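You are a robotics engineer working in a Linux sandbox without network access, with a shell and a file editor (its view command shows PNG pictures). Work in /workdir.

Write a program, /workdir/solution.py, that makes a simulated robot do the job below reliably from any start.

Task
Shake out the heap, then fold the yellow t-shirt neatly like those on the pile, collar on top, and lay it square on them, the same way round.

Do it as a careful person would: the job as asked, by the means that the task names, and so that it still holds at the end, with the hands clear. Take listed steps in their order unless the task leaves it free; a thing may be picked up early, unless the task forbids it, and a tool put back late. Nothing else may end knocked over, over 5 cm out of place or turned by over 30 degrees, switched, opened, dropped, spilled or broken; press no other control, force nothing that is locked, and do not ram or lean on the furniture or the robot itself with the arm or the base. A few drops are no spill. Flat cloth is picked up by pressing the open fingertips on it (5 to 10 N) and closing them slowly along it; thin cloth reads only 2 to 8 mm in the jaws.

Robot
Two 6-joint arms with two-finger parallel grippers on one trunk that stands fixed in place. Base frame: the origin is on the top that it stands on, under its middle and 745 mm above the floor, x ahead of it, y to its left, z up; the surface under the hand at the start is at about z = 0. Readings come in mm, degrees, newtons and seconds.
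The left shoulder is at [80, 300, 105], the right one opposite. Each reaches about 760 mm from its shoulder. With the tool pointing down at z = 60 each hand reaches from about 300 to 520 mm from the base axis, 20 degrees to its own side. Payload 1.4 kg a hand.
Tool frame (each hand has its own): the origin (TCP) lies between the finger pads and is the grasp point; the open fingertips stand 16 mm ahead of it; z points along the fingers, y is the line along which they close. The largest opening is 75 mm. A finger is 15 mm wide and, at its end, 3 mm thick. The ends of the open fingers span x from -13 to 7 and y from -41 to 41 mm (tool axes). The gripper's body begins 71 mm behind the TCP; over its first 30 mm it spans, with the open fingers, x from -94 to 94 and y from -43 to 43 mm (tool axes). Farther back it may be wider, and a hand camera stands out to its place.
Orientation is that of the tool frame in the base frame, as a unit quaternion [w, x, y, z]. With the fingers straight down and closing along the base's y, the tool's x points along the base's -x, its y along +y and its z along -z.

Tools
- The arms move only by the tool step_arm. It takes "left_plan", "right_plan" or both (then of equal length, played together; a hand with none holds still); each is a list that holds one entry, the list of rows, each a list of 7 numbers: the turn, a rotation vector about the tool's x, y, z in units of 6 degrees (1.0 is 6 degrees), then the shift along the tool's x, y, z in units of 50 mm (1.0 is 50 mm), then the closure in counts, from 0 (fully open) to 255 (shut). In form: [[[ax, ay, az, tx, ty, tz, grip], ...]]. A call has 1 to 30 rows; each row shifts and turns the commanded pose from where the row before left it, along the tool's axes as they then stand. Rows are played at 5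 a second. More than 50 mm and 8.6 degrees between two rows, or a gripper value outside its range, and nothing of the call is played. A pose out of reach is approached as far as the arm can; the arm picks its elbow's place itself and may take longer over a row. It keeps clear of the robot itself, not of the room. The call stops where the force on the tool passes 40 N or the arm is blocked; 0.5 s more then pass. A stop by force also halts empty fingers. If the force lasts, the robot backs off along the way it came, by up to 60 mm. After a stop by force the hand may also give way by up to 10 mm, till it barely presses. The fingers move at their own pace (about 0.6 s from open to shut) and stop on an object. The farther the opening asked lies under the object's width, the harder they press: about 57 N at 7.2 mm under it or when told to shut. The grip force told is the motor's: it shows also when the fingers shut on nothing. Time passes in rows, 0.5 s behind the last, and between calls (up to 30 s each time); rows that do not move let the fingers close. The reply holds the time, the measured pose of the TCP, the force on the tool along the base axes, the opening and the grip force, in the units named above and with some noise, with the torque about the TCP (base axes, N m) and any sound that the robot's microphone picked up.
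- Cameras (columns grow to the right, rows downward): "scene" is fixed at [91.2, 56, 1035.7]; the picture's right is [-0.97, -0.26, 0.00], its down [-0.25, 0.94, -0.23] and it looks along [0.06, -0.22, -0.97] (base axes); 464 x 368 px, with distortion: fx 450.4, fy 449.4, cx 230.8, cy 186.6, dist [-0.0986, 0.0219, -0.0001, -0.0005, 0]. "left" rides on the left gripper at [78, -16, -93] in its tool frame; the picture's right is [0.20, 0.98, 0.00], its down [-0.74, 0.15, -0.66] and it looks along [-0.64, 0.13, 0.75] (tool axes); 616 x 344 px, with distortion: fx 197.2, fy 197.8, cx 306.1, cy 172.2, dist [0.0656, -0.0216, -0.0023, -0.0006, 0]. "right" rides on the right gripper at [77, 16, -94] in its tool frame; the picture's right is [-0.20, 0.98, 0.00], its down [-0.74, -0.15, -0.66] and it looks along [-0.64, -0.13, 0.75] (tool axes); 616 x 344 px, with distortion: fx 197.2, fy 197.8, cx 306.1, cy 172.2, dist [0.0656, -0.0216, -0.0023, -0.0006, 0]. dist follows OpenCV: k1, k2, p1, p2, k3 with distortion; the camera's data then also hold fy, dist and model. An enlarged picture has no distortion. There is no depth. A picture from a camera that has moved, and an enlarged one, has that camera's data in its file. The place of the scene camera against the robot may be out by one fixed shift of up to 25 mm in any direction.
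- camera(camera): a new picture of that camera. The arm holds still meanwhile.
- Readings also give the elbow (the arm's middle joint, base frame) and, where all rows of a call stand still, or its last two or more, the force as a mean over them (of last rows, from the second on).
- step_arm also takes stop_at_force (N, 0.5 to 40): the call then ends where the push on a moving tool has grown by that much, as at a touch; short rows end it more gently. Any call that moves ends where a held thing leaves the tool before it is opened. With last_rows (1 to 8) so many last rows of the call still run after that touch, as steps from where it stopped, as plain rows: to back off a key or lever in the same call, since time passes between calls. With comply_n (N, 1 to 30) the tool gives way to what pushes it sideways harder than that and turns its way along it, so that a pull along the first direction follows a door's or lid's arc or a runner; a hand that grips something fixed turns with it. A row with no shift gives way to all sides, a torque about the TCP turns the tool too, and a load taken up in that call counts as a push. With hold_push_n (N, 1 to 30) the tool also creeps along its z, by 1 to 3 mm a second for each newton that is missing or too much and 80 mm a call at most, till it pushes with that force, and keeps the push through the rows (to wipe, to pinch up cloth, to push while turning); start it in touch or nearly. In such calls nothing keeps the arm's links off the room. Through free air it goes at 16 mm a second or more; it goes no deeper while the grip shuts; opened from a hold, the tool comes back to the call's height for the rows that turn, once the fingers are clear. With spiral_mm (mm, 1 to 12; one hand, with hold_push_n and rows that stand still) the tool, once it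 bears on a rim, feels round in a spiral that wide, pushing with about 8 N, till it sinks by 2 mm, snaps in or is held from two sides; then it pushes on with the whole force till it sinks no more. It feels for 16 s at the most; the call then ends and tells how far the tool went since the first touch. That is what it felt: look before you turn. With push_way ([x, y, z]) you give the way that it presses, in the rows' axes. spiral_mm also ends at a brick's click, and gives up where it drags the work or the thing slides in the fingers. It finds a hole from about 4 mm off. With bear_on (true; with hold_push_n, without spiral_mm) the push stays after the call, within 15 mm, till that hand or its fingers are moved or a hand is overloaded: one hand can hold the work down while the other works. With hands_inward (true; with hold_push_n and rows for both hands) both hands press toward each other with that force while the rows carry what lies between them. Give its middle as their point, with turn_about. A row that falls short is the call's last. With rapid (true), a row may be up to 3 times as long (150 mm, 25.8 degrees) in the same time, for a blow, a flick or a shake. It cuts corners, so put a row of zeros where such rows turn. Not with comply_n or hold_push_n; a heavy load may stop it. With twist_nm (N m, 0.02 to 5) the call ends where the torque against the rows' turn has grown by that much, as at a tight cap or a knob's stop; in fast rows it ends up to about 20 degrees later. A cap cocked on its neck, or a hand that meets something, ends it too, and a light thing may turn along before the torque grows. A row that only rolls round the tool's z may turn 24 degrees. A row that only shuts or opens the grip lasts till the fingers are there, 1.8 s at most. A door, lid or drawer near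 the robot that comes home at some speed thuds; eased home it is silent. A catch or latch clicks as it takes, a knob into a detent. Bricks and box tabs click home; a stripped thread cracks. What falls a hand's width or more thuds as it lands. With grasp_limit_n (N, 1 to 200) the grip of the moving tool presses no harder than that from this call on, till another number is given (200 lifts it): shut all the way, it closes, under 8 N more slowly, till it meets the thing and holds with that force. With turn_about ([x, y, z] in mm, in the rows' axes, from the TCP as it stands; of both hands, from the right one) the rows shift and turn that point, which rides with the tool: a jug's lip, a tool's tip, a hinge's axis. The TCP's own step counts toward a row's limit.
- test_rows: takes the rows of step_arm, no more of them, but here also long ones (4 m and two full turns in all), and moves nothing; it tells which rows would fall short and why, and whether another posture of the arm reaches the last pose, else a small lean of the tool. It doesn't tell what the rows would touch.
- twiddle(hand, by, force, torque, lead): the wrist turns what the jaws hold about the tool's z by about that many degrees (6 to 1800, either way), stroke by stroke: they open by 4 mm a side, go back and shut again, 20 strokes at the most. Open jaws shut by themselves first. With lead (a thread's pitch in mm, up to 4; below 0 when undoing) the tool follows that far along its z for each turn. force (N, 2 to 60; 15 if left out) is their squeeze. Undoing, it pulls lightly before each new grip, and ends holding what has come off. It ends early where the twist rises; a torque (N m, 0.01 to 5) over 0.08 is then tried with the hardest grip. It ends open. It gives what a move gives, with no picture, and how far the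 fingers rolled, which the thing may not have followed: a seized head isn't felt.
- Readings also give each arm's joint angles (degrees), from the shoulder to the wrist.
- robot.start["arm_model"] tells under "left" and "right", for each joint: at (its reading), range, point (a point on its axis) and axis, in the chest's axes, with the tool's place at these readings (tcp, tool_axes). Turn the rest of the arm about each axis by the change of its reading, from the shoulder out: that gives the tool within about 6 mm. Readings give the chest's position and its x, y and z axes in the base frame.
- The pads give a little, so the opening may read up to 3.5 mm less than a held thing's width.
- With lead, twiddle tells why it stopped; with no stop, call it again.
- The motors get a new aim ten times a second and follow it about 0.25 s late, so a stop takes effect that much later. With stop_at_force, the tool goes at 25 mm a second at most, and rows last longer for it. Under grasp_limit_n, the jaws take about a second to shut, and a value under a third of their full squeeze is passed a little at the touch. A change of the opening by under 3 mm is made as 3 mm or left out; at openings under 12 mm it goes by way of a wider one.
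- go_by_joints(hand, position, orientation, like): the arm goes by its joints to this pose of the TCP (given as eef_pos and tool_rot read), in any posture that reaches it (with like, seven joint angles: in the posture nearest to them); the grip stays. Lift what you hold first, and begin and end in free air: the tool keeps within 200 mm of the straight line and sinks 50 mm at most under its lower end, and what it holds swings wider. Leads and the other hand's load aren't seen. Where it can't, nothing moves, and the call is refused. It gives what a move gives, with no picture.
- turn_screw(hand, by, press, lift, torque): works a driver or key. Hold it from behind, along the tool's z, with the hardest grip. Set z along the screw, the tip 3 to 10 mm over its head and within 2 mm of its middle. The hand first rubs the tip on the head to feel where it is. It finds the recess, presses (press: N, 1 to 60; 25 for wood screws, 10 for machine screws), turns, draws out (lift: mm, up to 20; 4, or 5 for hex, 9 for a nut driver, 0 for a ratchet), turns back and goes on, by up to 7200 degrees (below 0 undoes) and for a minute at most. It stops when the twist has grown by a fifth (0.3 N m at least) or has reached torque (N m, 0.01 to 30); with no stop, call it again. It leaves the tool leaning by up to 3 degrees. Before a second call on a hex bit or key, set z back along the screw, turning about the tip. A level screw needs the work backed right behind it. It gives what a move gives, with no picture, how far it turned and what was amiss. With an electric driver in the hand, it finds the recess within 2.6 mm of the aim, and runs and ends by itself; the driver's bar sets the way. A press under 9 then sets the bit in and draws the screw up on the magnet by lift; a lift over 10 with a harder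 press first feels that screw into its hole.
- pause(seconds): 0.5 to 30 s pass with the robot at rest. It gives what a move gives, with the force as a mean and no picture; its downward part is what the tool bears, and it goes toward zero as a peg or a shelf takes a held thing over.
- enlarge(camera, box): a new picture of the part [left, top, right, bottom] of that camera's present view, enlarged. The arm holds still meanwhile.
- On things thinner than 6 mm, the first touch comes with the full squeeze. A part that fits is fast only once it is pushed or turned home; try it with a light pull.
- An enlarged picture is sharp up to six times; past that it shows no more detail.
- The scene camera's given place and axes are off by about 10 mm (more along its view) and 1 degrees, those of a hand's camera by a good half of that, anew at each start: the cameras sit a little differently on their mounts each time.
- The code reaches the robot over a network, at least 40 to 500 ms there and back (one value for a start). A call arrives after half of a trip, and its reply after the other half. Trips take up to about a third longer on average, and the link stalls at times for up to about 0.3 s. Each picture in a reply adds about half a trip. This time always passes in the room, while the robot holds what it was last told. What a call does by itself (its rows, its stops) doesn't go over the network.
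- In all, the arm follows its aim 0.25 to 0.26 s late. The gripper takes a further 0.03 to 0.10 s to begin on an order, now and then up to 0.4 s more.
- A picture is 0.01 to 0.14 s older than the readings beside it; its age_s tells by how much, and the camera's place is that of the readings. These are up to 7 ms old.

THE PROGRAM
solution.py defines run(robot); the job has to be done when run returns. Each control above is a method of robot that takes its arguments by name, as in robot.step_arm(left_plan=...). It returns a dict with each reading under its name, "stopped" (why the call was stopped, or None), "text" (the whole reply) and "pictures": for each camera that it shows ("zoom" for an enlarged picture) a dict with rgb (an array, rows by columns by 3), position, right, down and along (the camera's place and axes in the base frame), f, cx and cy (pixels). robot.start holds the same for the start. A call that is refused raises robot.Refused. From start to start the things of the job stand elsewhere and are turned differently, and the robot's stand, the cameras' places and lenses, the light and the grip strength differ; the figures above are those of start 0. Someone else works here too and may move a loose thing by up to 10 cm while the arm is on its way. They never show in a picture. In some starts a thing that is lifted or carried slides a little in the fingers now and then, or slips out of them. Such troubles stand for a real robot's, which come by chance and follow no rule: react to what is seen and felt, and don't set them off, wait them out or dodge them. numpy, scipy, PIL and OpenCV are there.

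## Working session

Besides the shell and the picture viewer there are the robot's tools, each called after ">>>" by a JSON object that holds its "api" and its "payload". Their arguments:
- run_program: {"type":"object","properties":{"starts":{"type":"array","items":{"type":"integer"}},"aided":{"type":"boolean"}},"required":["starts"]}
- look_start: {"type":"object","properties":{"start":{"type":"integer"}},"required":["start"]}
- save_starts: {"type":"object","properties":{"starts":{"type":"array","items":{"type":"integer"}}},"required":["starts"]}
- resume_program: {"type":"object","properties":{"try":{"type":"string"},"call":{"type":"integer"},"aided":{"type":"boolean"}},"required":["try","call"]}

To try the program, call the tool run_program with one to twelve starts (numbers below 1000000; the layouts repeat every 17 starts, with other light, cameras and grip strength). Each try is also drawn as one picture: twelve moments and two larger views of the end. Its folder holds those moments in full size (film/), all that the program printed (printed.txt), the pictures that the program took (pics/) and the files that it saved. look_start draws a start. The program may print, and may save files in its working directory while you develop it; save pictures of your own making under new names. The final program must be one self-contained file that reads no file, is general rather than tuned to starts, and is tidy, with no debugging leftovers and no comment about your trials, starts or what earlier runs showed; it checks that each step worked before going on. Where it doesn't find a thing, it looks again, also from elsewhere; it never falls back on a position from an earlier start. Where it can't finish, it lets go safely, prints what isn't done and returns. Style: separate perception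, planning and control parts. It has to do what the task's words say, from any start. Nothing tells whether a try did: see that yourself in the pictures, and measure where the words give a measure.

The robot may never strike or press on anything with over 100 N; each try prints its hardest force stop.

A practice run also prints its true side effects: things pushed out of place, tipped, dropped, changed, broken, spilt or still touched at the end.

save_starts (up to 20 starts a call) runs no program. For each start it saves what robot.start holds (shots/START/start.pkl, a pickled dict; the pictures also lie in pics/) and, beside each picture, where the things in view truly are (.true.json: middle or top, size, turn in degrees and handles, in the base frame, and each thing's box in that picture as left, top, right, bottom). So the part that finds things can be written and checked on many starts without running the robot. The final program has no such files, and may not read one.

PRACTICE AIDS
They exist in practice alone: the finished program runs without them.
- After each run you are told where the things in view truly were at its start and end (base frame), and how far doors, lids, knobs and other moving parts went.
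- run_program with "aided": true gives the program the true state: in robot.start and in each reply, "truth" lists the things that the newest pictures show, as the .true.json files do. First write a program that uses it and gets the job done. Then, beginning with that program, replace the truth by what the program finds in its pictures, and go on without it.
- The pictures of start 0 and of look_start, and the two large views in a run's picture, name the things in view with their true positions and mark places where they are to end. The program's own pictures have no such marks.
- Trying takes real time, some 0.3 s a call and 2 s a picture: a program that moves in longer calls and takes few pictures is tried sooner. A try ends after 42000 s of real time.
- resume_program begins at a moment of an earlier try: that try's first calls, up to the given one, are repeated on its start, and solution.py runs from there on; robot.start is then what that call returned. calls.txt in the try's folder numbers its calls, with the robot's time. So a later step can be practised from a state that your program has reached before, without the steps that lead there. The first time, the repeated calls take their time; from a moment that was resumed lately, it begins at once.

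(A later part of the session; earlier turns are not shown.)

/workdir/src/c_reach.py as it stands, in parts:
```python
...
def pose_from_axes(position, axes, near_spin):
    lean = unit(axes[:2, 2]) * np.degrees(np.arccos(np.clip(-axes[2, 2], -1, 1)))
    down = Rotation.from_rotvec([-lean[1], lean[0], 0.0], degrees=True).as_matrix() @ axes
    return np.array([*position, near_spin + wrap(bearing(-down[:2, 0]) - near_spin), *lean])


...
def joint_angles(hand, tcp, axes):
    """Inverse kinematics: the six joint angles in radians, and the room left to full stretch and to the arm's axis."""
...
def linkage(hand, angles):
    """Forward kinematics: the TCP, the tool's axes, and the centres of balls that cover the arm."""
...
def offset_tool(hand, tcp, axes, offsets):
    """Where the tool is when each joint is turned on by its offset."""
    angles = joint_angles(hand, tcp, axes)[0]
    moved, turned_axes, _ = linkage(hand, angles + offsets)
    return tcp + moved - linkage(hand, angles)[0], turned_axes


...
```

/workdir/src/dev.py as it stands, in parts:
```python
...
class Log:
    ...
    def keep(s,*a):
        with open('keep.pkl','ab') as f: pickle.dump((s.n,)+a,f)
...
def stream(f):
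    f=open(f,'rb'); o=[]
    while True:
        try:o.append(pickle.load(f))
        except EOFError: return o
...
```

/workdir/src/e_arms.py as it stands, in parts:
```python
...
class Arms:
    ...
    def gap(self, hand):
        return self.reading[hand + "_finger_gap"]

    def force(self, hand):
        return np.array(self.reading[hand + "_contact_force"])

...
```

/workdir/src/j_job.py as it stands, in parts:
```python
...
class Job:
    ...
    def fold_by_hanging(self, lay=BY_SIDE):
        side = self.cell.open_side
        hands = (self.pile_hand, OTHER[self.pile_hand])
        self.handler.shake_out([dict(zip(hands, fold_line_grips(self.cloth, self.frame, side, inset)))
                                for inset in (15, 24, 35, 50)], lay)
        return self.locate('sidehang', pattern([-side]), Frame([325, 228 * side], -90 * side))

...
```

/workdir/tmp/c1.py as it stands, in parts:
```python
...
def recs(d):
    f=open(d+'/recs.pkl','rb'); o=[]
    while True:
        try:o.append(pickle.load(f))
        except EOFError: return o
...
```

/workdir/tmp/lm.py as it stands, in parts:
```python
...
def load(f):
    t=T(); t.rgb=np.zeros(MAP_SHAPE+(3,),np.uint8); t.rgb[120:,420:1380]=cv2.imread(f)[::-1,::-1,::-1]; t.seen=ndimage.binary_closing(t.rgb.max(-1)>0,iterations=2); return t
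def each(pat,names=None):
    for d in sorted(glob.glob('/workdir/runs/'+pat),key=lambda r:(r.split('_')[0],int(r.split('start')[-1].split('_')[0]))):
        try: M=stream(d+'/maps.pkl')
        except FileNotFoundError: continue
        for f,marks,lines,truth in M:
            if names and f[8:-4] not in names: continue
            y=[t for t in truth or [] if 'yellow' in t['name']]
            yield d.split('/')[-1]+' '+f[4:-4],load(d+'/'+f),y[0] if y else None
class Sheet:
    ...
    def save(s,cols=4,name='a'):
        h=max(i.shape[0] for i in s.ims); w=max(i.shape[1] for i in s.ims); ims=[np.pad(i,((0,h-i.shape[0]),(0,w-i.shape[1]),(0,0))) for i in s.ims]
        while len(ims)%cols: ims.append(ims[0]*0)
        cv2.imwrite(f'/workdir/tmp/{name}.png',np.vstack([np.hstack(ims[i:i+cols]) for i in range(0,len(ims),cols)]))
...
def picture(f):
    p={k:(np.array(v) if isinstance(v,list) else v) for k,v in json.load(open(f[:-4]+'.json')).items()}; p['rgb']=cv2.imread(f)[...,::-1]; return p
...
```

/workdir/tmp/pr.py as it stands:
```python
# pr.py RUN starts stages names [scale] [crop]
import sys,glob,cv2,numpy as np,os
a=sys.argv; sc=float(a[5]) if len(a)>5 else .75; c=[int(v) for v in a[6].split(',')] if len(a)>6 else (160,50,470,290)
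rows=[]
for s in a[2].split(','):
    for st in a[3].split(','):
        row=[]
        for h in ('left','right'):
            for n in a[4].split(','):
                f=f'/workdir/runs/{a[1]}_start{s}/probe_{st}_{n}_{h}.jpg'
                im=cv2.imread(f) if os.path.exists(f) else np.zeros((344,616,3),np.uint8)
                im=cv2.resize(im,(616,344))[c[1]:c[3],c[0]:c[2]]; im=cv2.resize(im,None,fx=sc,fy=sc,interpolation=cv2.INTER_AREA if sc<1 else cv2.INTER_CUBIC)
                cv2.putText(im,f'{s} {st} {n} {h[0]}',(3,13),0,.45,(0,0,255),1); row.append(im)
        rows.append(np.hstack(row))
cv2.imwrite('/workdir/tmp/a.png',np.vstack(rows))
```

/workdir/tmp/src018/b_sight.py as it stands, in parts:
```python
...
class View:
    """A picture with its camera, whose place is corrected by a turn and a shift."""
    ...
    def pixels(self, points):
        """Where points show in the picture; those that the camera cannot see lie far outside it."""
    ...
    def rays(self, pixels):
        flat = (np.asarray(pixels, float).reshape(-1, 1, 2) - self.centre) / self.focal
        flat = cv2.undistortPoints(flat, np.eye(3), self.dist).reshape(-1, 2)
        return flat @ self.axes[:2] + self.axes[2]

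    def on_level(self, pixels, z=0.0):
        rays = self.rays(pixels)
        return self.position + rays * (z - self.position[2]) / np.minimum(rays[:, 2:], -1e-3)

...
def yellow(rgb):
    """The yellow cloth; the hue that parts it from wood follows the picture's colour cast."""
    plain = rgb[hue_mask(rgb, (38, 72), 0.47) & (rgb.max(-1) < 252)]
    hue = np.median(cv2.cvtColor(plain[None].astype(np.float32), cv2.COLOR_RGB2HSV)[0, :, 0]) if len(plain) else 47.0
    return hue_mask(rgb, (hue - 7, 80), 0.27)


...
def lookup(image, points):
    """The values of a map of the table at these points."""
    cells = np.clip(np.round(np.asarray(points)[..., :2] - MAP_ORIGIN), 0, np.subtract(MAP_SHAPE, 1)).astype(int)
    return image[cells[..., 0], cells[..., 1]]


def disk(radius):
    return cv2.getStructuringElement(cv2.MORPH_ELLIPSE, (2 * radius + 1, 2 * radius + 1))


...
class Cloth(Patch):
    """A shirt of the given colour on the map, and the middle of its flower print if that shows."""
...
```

View /workdir/tmp/a.png

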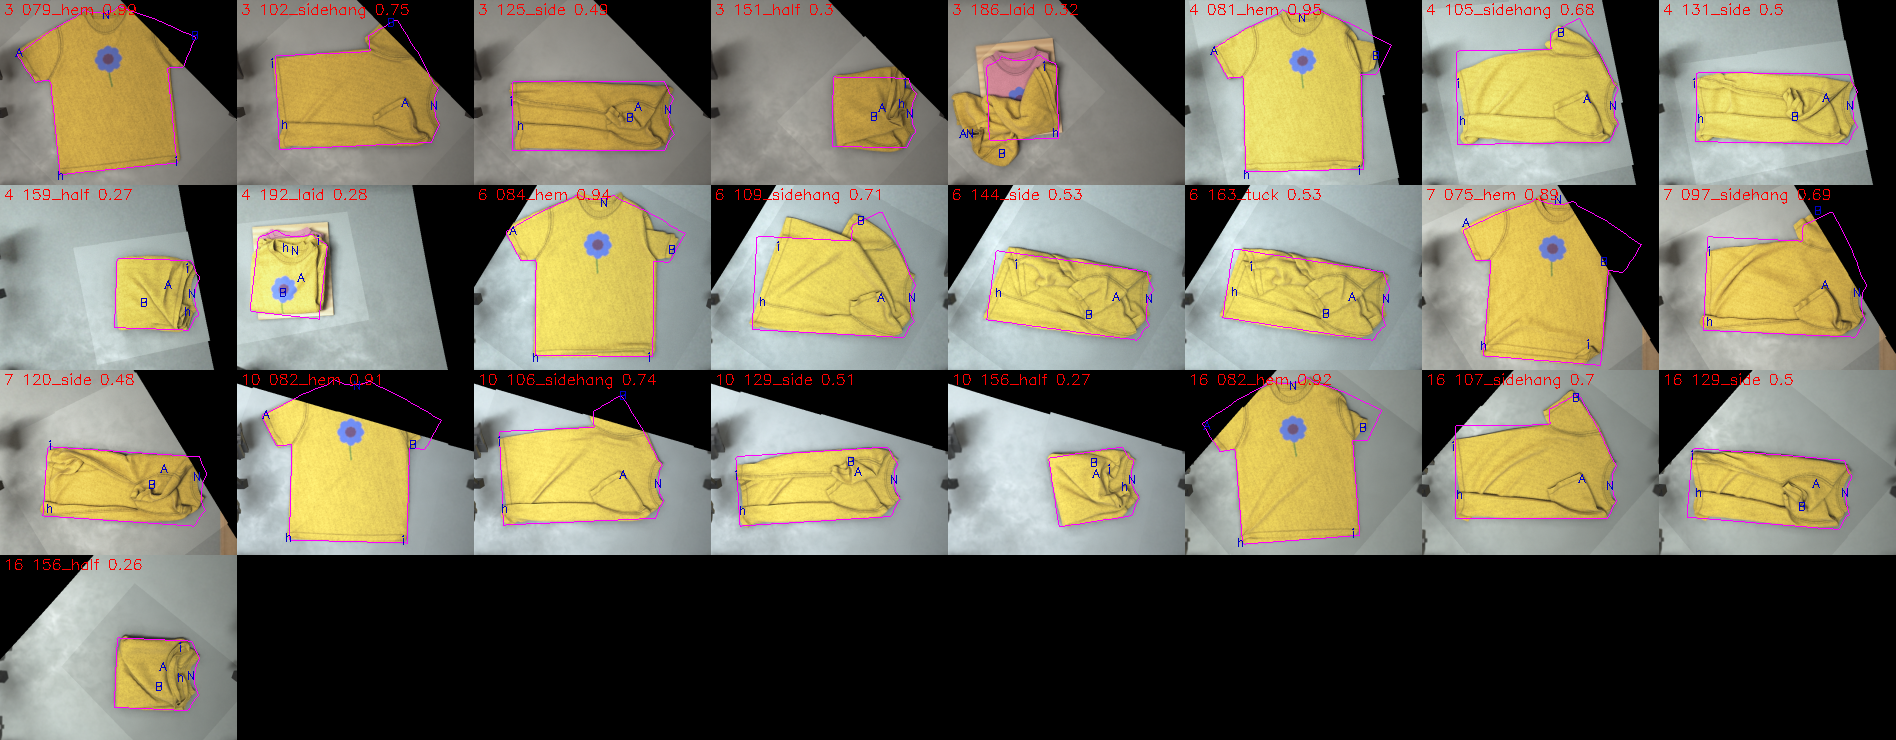

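```bash
cd /workdir
ls runs/019_start12/pics | head -80 | tr '\n' ' '; cat runs/019_start12/pics/$(ls runs/019_start12/pics | grep left.json | tail -1); cat > tmp/hm.py <<'E'
import sys; sys.path.insert(0,'/workdir/tmp'); sys.path.insert(0,'/workdir/src')
from lm import *
from c_reach import *
def samples(d):
    """hand pictures with the reading before them and the maps before/after"""
    R=stream(d+'/recs.pkl'); off=[k for k in stream(d+'/keep.pkl') if k[1]=='state'][0][2]
    P=sorted(f for f in glob.glob(d+'/pics/*.png') if not f.split('/')[-1].startswith('000')); k=0; last=None; out=[]
    for n,name,kw,r in R:
        if 'left_eef_pos' in r: last=r
        if name in ('camera','enlarge'):
            f=P[k]; k+=1
            if kw['camera']!='scene': assert kw['camera'] in f,(f,kw); out.append((n,kw['camera'],f,last))
    return off,out
def tool(r,h): return np.array(r[h+'_eef_pos']),Rotation.from_quat(r[h+'_tool_rot'],scalar_first=True).as_matrix()
def hview(f,r,h,off):
    tcp,axes=tool(r,h); t,a=offset_tool(h,tcp,axes,off[h]); turn=a@axes.T
    return View(picture(f),turn,t-turn@tcp),t,a
E
python - <<'E'
import sys; sys.path.insert(0,'/workdir/tmp')
from hm import *
d='runs/019_start12'; off,S=samples(d); M=[m[0] for m in stream(d+'/maps.pkl') if m[0][8:-4] in ('cuff','hem','side','sidehang','tuck','half')]
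print(M,[s[0] for s in S]); ims=[]
for n,h,f,r in S:
    if n<70 or n>184: continue
    v,t,a=hview(f,r,h,off); gap=r[h+'_finger_gap']
    if gap<10 and r[h+'_contact_force'][2]>6: m=[m for m in M if int(m[4:7])<n][-1]
    elif gap>20 and t[2]>55: m=[m for m in M if int(m[4:7])>n][0]
    else: continue
    c=Cloth(load(d+'/'+m)); im=v.rgb[...,::-1].copy()
    for p in v.pixels(np.c_[c.outline[::4],np.full(len(c.outline[::4]),2)]): cv2.circle(im,(int(p[0]),int(p[1])),1,(0,0,255),-1)
    for s in (1,-1): p=v.pixels(t+a@[5,s*gap/2,16]); cv2.circle(im,(int(p[0]),int(p[1])),2,(0,255,0),-1)
    cv2.putText(im,f'{n} {h}',(3,20),0,.7,(0,0,255),2); ims.append(cv2.resize(im,(462,258)))
ims=ims[:16]
cv2.imwrite('tmp/a.png',np.vstack([np.hstack(ims[i:i+4]) for i in range(0,len(ims),4)]))
E
```

```text
000_left.json 000_left.png 000_right.json 000_right.png 000_scene.json 000_scene.png 002_left.json 002_left.png 003_right.json 003_right.png 006_right.json 006_right.png 008_scene.json 008_scene.png 013_zoom.json 013_zoom.png 018_zoom.json 018_zoom.png 026_zoom.json 026_zoom.png 031_zoom.json 031_zoom.png 040_zoom.json 040_zoom.png 045_zoom.json 045_zoom.png 053_zoom.json 053_zoom.png 058_zoom.json 058_zoom.png 060_zoom.json 060_zoom.png 065_scene.json 065_scene.png 066_zoom.json 066_zoom.png 067_zoom.json 067_zoom.png 084_scene.json 084_scene.png 085_zoom.json 085_zoom.png 086_zoom.json 086_zoom.png 087_zoom.json 087_zoom.png 088_zoom.json 088_zoom.png 095_left.json 095_left.png 096_right.json 096_right.png 100_left.json 100_left.png 101_right.json 101_right.png 102_scene.json 102_scene.png 104_left.json 104_left.png 105_right.json 105_right.png 107_left.json 107_left.png 108_right.json 108_right.png 111_scene.json 111_scene.png 112_zoom.json 112_zoom.png 113_zoom.json 113_zoom.png 114_zoom.json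 114_zoom.png 115_zoom.json 115_zoom.png 123_left.json 123_left.png 124_right.json 124_right.png {"position": [196.0, -133.0, 164.7], "right": [0.8734, 0.4685, 0.1336], "down": [-0.0613, -0.1663, 0.9842], "along": [0.4833, -0.8677, -0.1166], "f": 197.2, "cx": 306.1, "cy": 172.2, "fy": 197.8, "dist": [0.0656, -0.0216, -0.0023, -0.0006, 0], "model": "radial", "age_s": 0.025}['map_071_cuff.png', 'map_094_hem.png', 'map_118_side.png', 'map_140_side.png', 'map_168_half.png'] [2, 3, 5, 76, 77, 80, 81, 84, 85, 87, 88, 101, 102, 104, 105, 108, 109, 111, 112, 123, 124, 126, 127, 130, 131, 133, 134, 145, 146, 148, 149, 156, 157, 160, 161, 163, 164, 170, 183, 184, 187, 188, 191, 192, 194, 195, 208]
```

View /workdir/tmp/a.png

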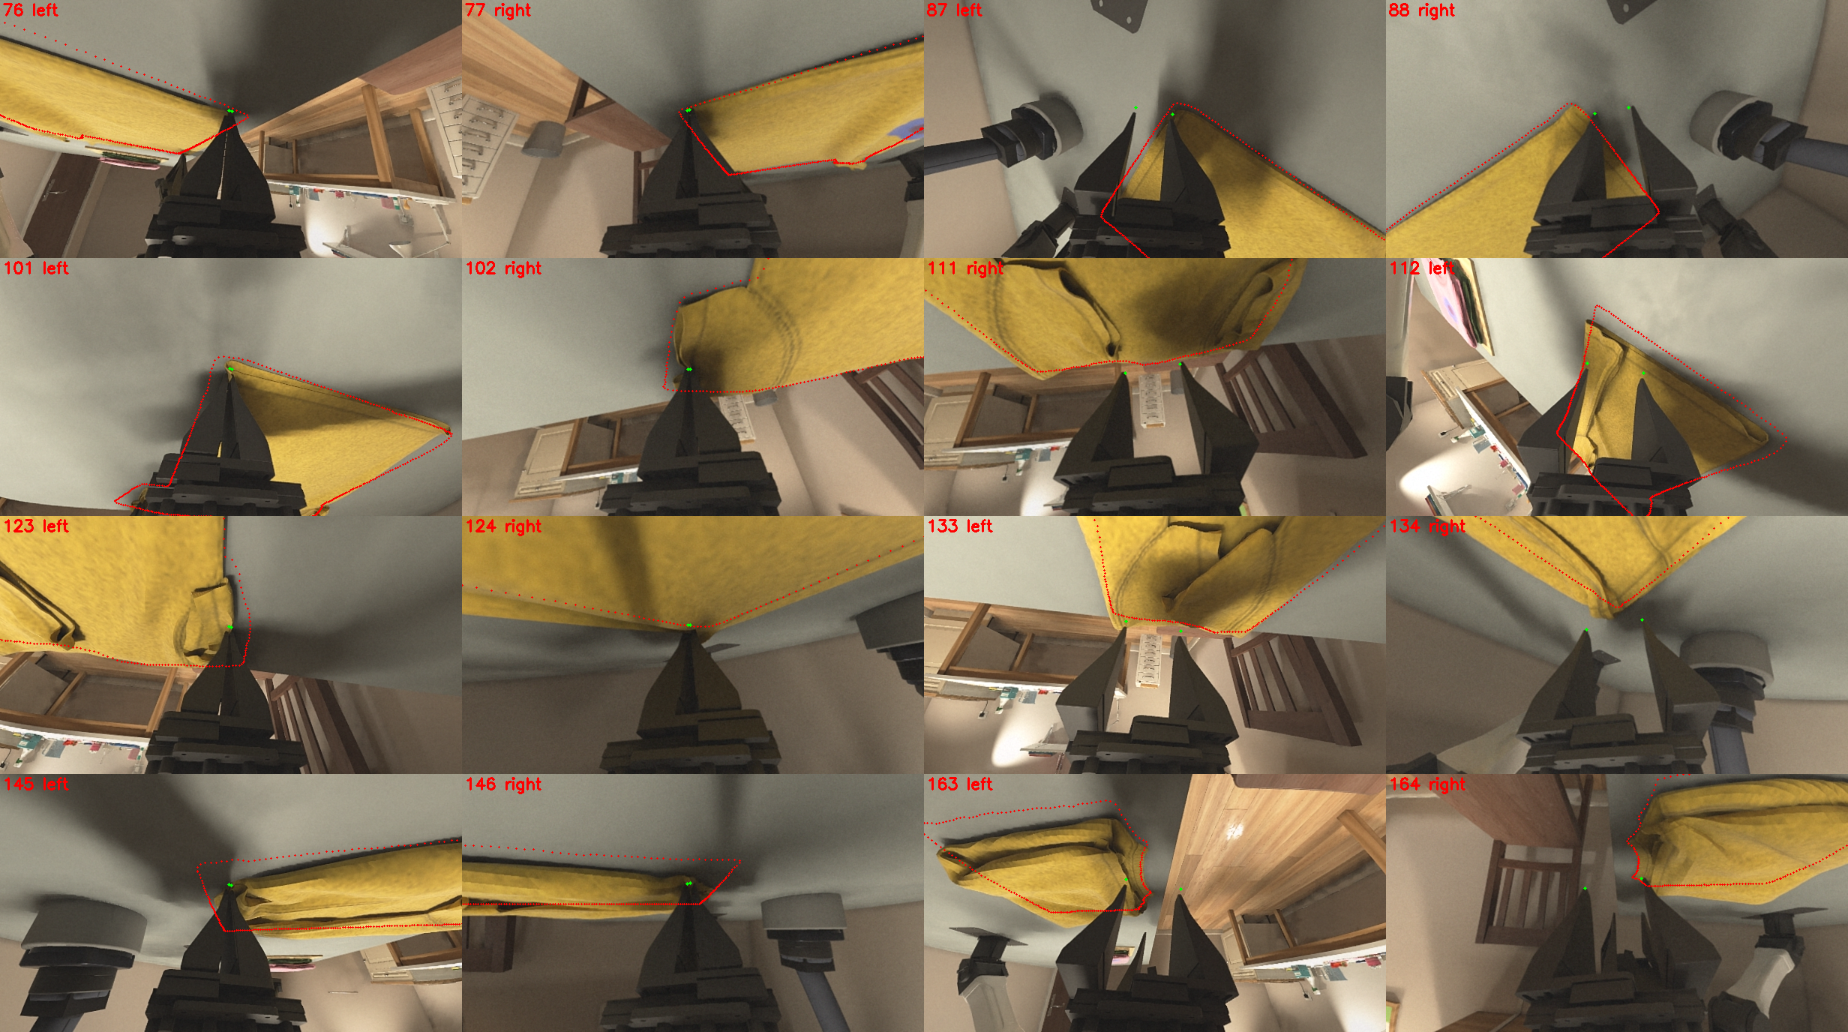

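```bash
cd /workdir && python - <<'E'
import sys; sys.path.insert(0,'/workdir/tmp')
from hm import *
S=Sheet(1.25)
for n,T,t in each('019_*',('half','laid')):
    if n.split()[0][9:] not in ('4','5','12','2','16'): continue
    x,y=t['centre'][:2]; S.add(T.rgb,n+f"\n{t['top_z']}",box=(x-150,x+150,y-150,y+150),pts2=[c[:2] for c in t['corners']]); print(n,t['corners'],t['centre'])
S.save(5)
E
grep -h "^# home\|^# end\|^# goal\|located pile\|^# \[" runs/019_start{1,2,4,5,12,10,16,3}/log.txt | sed 's/\.0//g; s/  */ /g' | cut -c1-200
```

```text
019_start2 169_half [[502.0, 21.0, 15.0], [313.0, 71.0, 12.0], [267.0, -108.0, 24.0], [462.0, -143.0, 22.0]] [374.0, -38.0, 13.0]
019_start2 201_laid [[562.0, -267.0, -5.0], [358.0, -199.0, 57.0], [310.0, -432.0, 34.0], [537.0, -443.0, 10.0]] [463.0, -331.0, 43.0]
019_start4 159_half [[216.0, -7.0, 19.0], [223.0, -188.0, 12.0], [407.0, -185.0, 11.0], [409.0, -4.0, 18.0]] [311.0, -90.0, 14.0]
019_start4 192_laid [[273.0, 92.0, 55.0], [470.0, 95.0, 62.0], [460.0, 268.0, 65.0], [274.0, 287.0, 57.0]] [354.0, 187.0, 63.0]
019_start5 175_half [[531.0, 37.0, 2.0], [310.0, 74.0, 23.0], [301.0, -113.0, 18.0], [496.0, -121.0, 6.0]] [402.0, -23.0, 12.0]
019_start5 207_laid [[462.0, -220.0, 73.0], [305.0, -170.0, 57.0], [270.0, -333.0, 62.0], [452.0, -396.0, 56.0]] [389.0, -299.0, 69.0]
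019_start12 168_half [[514.0, -97.0, 10.0], [487.0, 109.0, 9.0], [298.0, 63.0, 16.0], [336.0, -121.0, 15.0]] [408.0, -10.0, 12.0]
019_start12 199_laid [[464.0, -402.0, 65.0], [473.0, -205.0, 62.0], [276.0, -228.0, 58.0], [291.0, -388.0, 65.0]] [386.0, -304.0, 65.0]
019_start16 156_half [[198.0, -176.0, 8.0], [355.0, -207.0, 4.0], [394.0, -16.0, 18.0], [211.0, 8.0, 17.0]] [290.0, -89.0, 14.0]
# home [ 376.8 -602.9] -160.74176543150907 0.9285714285714286 [('t-s', [410, -25], None), ('pin', [385, -597], 109), ('gre', [376, -607], 106), ('oar', [382, -603], 108)]
# goal [ 345. -344.] -161
# located pile [ 376.5 -336.6] -161.5 0.43 8527
# [('t-s', [410, -25], None), ('pin', [375, -339], 110), ('gre', [366, -349], 107), ('oar', [371, -345], 108)]
# home [ 313.2 -520.6] 155.42073638806687 0.6494845360824743 [('t-s', [374, -38], None), ('pin', [316, -535], 67), ('gre', [307, -540], 65), ('oar', [310, -538], 66)]
# goal [ 375. -305.1] 184
# located pile [ 372.3 -331.4] 167.8 0.97 7941
# [('t-s', [374, -38], None), ('pin', [375, -320], 79), ('gre', [364, -321], 76), ('oar', [367, -326], 78)]
# [('t-s', [463, -331], None), ('pin', [342, -312], 81), ('gre', [363, -321], 76), ('oar', [367, -326], 78)]
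# home [ 78.9 559.9] -2199132371869553 0.4838709677419355 [('t-s', [311, -90], None), ('pin', [76, 579], -92), ('gre', [86, 580], -95), ('oar', [81, 583], -93)]
# goal [375. 149.1] 4
# located pile [399.9 180. ] 2.2 0.81 35406
# [('t-s', [311, -90], None), ('pin', [389, 182], -84), ('gre', [395, 190], -87), ('oar', [387, 188], -86)]
# [('t-s', [354, 187], None), ('pin', [393, 182], -87), ('gre', [395, 190], -87), ('oar', [387, 188], -86)]
# end [ 55. 559.7] -13.612730903328014 0.759493670886076 [('t-s', [26, 576], None), ('pin', [64, 568], -90), ('oar', [60, 573], -89)]
# home [ 298.4 -494.3] -178.37358549725656 0.9052631578947369 [('t-s', [402, -23], None), ('pin', [309, -489], 89), ('gre', [299, -491], 86), ('oar', [303, -493], 88)]
# goal [ 375. -267.1] -176
# located pile [ 375.1 -267.7] -179.5 0.92 36916
# [('t-s', [402, -23], None), ('pin', [380, -271], 91), ('gre', [370, -275], 88), ('oar', [374, -276], 90)]
# [('t-s', [389, -299], None), ('pin', [380, -271], 91), ('gre', [370, -275], 88), ('oar', [374, -276], 90)]
# end [ 287.8 -504. ] 161.57555186660773 0.7244897959183674 [('t-s', [311, -511], None), ('pin', [302, -482], 91), ('gre', [292, -486], 88), ('oar', [297, -487], 90)]
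# home [ 329.6 -575.3] 171.83682673694528 0.8367346938775511 [('t-s', [408, -10], None), ('pin', [333, -559], 84), ('gre', [323, -557], 81), ('oar', [327, -563], 83)]
# goal [ 375. -300.1] 184
# located pile [ 373.5 -297.9] -176.4 0.87 36023
# [('t-s', [408, -10], None), ('pin', [385, -300], 94), ('gre', [372, -309], 91), ('oar', [379, -308], 93)]
# [('t-s', [386, -304], None), ('pin', [384, -300], 94), ('gre', [372, -309], 91), ('oar', [379, -308], 93)]
# end [ 321.5 -587.8] 168.54475425152896 0.5816326530612245 [('t-s', [333, -566], None), ('pin', [331, -563], 93), ('gre', [320, -570], 90), ('oar', [326, -569], 91)]
# home [ 89.3 640.6] -0.18604725151894286 1 [('t-s', [305, -62], None), ('pin', [96, 604], -92), ('gre', [106, 605], -94), ('oar', [101, 608], -93)]
# goal [375. 193.1] 4
# located pile [358.6 191.7] 0.6 0.85 36600
# [('t-s', [305, -62], None), ('pin', [357, 187], -89), ('gre', [367, 191], -91), ('oar', [361, 192], -90)]
# home [155.8 567.8] 159354874142656 0.6632653061224489 [('t-s', [290, -89], None), ('pin', [149, 578], -96), ('gre', [159, 575], -98), ('oar', [154, 582], -97)]
# goal [375. 151.1] 4
# located pile [370.1 181.6] -2.3 0.77 34718
# [('t-s', [290, -89], None), ('pin', [359, 176], -92), ('gre', [368, 178], -95), ('oar', [363, 182], -93)]
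# home [ 90.7 543.4] -4.584609988711691 0.7428571428571429 [('t-s', [316, -108], None), ('pin', [94, 536], -92), ('gre', [104, 537], -95), ('oar', [100, 540], -93)]
# goal [375. 134.1] 4
# located pile [380.6 127. ] 8.5 0.86 36874
# [('t-s', [316, -108], None), ('pin', [374, 129], -83), ('gre', [385, 139], -85), ('oar', [378, 135], -84)]
# [('t-s', [296, 163], None), ('pin', [377, 129], -84), ('gre', [385, 139], -85), ('oar', [378, 135], -84)]
```

View /workdir/tmp/a.png

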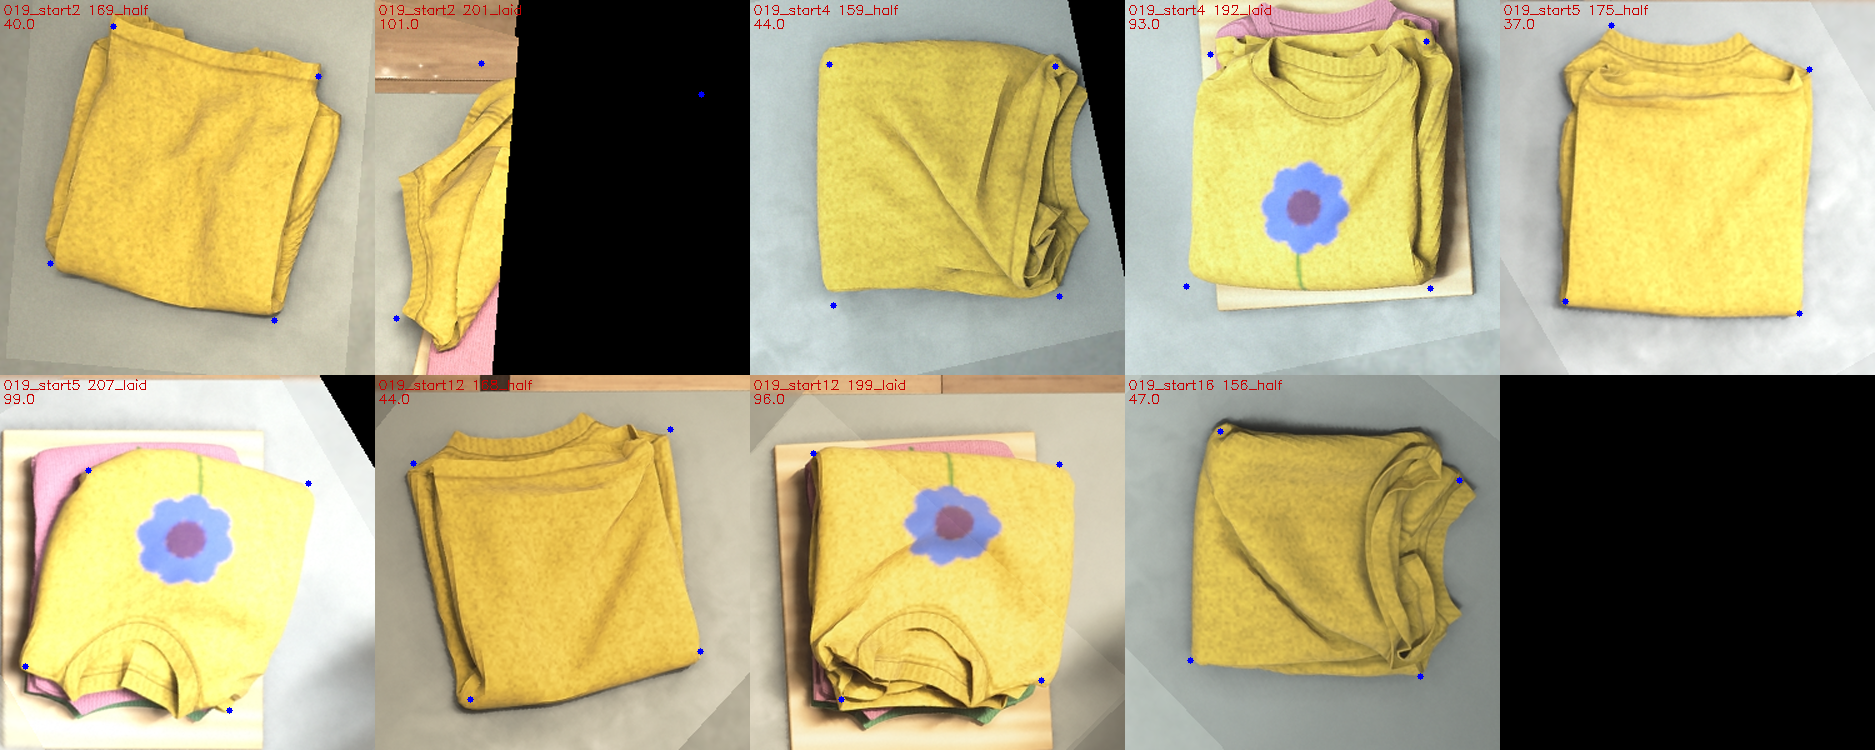

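```bash
cd /workdir
cat >> tmp/hm.py <<'E'
def border(v,t,a,gap,cloth,balls,keep_off=0):
    m=cv2.morphologyEx(yellow(cv2.GaussianBlur(v.rgb,(0,0),.8)).astype(np.uint8),cv2.MORPH_CLOSE,disk(1))
    C=[c[:,0] for c in cv2.findContours(m,cv2.RETR_EXTERNAL,cv2.CHAIN_APPROX_NONE)[0] if len(c)>60]
    if not C: return np.zeros((0,2))
    px=np.vstack(C)[::3].astype(float); tip=v.pixels(t+a@[5,0,16])
    ok=(px>2).all(1)&(px<v.size-3).all(1)&~((px[:,1]>tip[1]-12)&(abs(px[:,0]-tip[0])<(gap/2+10)*1.5+.65*(px[:,1]-tip[1])))
    px=px[ok]; rays=v.rays(px); rays/=np.linalg.norm(rays,axis=1)[:,None]; P=v.on_level(px,2.)
    ok=(rays[:,2]<-.12)&(abs(lookup(cloth.inside,P))<25/np.maximum(-rays[:,2],.4))&lookup(cloth.seen,P)&(np.linalg.norm(P[:,:2]-t[:2],axis=1)>keep_off)&(P[:,0]<530)
    ok&=(np.linalg.norm(np.cross((balls-v.position)[None],rays[:,None]),axis=-1)>BALL_RADII+15).all(1)
    return px[ok]
def dist(cloth,pos,rays,z=2.5):
    P=pos+rays*(z-pos[2])/np.minimum(rays[:,2:],-.02); return ndimage.map_coordinates(cloth.inside,(P[:,:2]-MAP_ORIGIN).T,float,order=1,mode='nearest')
def data(d):
    off,S=samples(d); M=[m[0] for m in stream(d+'/maps.pkl') if m[0][8:-4] in ('cuff','hem','side','sidehang','tuck')]; out=[]; C={}
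    half=[int(m[0][4:7]) for m in stream(d+'/maps.pkl') if m[0][8:-4] in ('aim',)]+[999]
    for n,h,f,r in S:
        if n<int(M[0][4:7]) or n>half[0]: continue
        v,t,a=hview(f,r,h,off); gap=r[h+'_finger_gap']; pin=gap<10 and t[2]<30 and r[h+'_contact_force'][2]>6 and not any(o['h']==h and o['pin'] and n-o['n']<9 for o in out)
        if pin: m=[m for m in M if int(m[4:7])<n][-1]
        elif gap>20 and t[2]>55: m=[m for m in M if int(m[4:7])>n][0]
        else: continue
        if m not in C: C[m]=Cloth(load(d+'/'+m))
        balls=linkage(OTHER[h],joint_angles(OTHER[h],*tool(r,OTHER[h]))[0])[2]
        px=border(v,t,a,gap,C[m],balls,50*pin)
        if len(px)>25: out.append(dict(n=n,h=h,pin=pin,v=v,t=t,a=a,px=px,c=C[m],r=r,m=m,f=f))
    return off,out
E
cat > tmp/e12.py <<'E'
from hm import *
for s in sys.argv[1:]:
    off,D=data(f'runs/019_start{s}')
    for o in sorted(D,key=lambda o:o['h']):
        v,t,a=o['v'],o['t'],o['a']; rays=v.rays(o['px']); rays/=np.linalg.norm(rays,axis=1)[:,None]; w=-rays[:,2]/2/np.sqrt(len(rays)/25); tip=t+16*a[:,2]
        def res(x):
            R=Rotation.from_rotvec(x[3:],degrees=True).as_matrix(); e=dist(o['c'],R@(v.position-tip)+tip+x[:3],rays@R.T)*-rays[:,2]/1.5
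            return np.r_[np.sign(e)*np.sqrt(4*np.log1p(e*e/4))/np.sqrt(len(e)/30),x[:3]/8,x[3:]/3,(tip[2]+x[2]-2)/1.5*o['pin']]
        r=least_squares(res,np.zeros(6),diff_step=None,x_scale=[3,3,3,1,1,1]); x=r.x; sd=np.sqrt(np.diag(np.linalg.inv(r.jac.T@r.jac)))
        print(s,o['h'][0],o['n'],'P' if o['pin'] else '-',len(rays),pose_from_axes(t,a,0).round().astype(int),'err',x,'sd',sd,'cant',round(x[3:]@a[:,0],1),'c',round(r.cost))
E
cd /workdir; PYTHONPATH=tmp python tmp/e12.py 12 0 7 | sed 's/  */ /g'
```

```text
Traceback (most recent call last):
  File "/workdir/tmp/e12.py", line 1, in <module>
    from hm import *
  File "/workdir/tmp/hm.py", line 2, in <module>
    from lm import *
  File "/workdir/tmp/lm.py", line 2, in <module>
    from g_shirt import *
  File "/workdir/src/g_shirt.py", line 1, in <module>
    from b_sight import *
  File "/workdir/src/b_sight.py", line 1, in <module>
    from a_head import *
  File "/workdir/src/a_head.py", line 10, in <module>
    import cv2
ModuleNotFoundError: No module named 'cv2'
```

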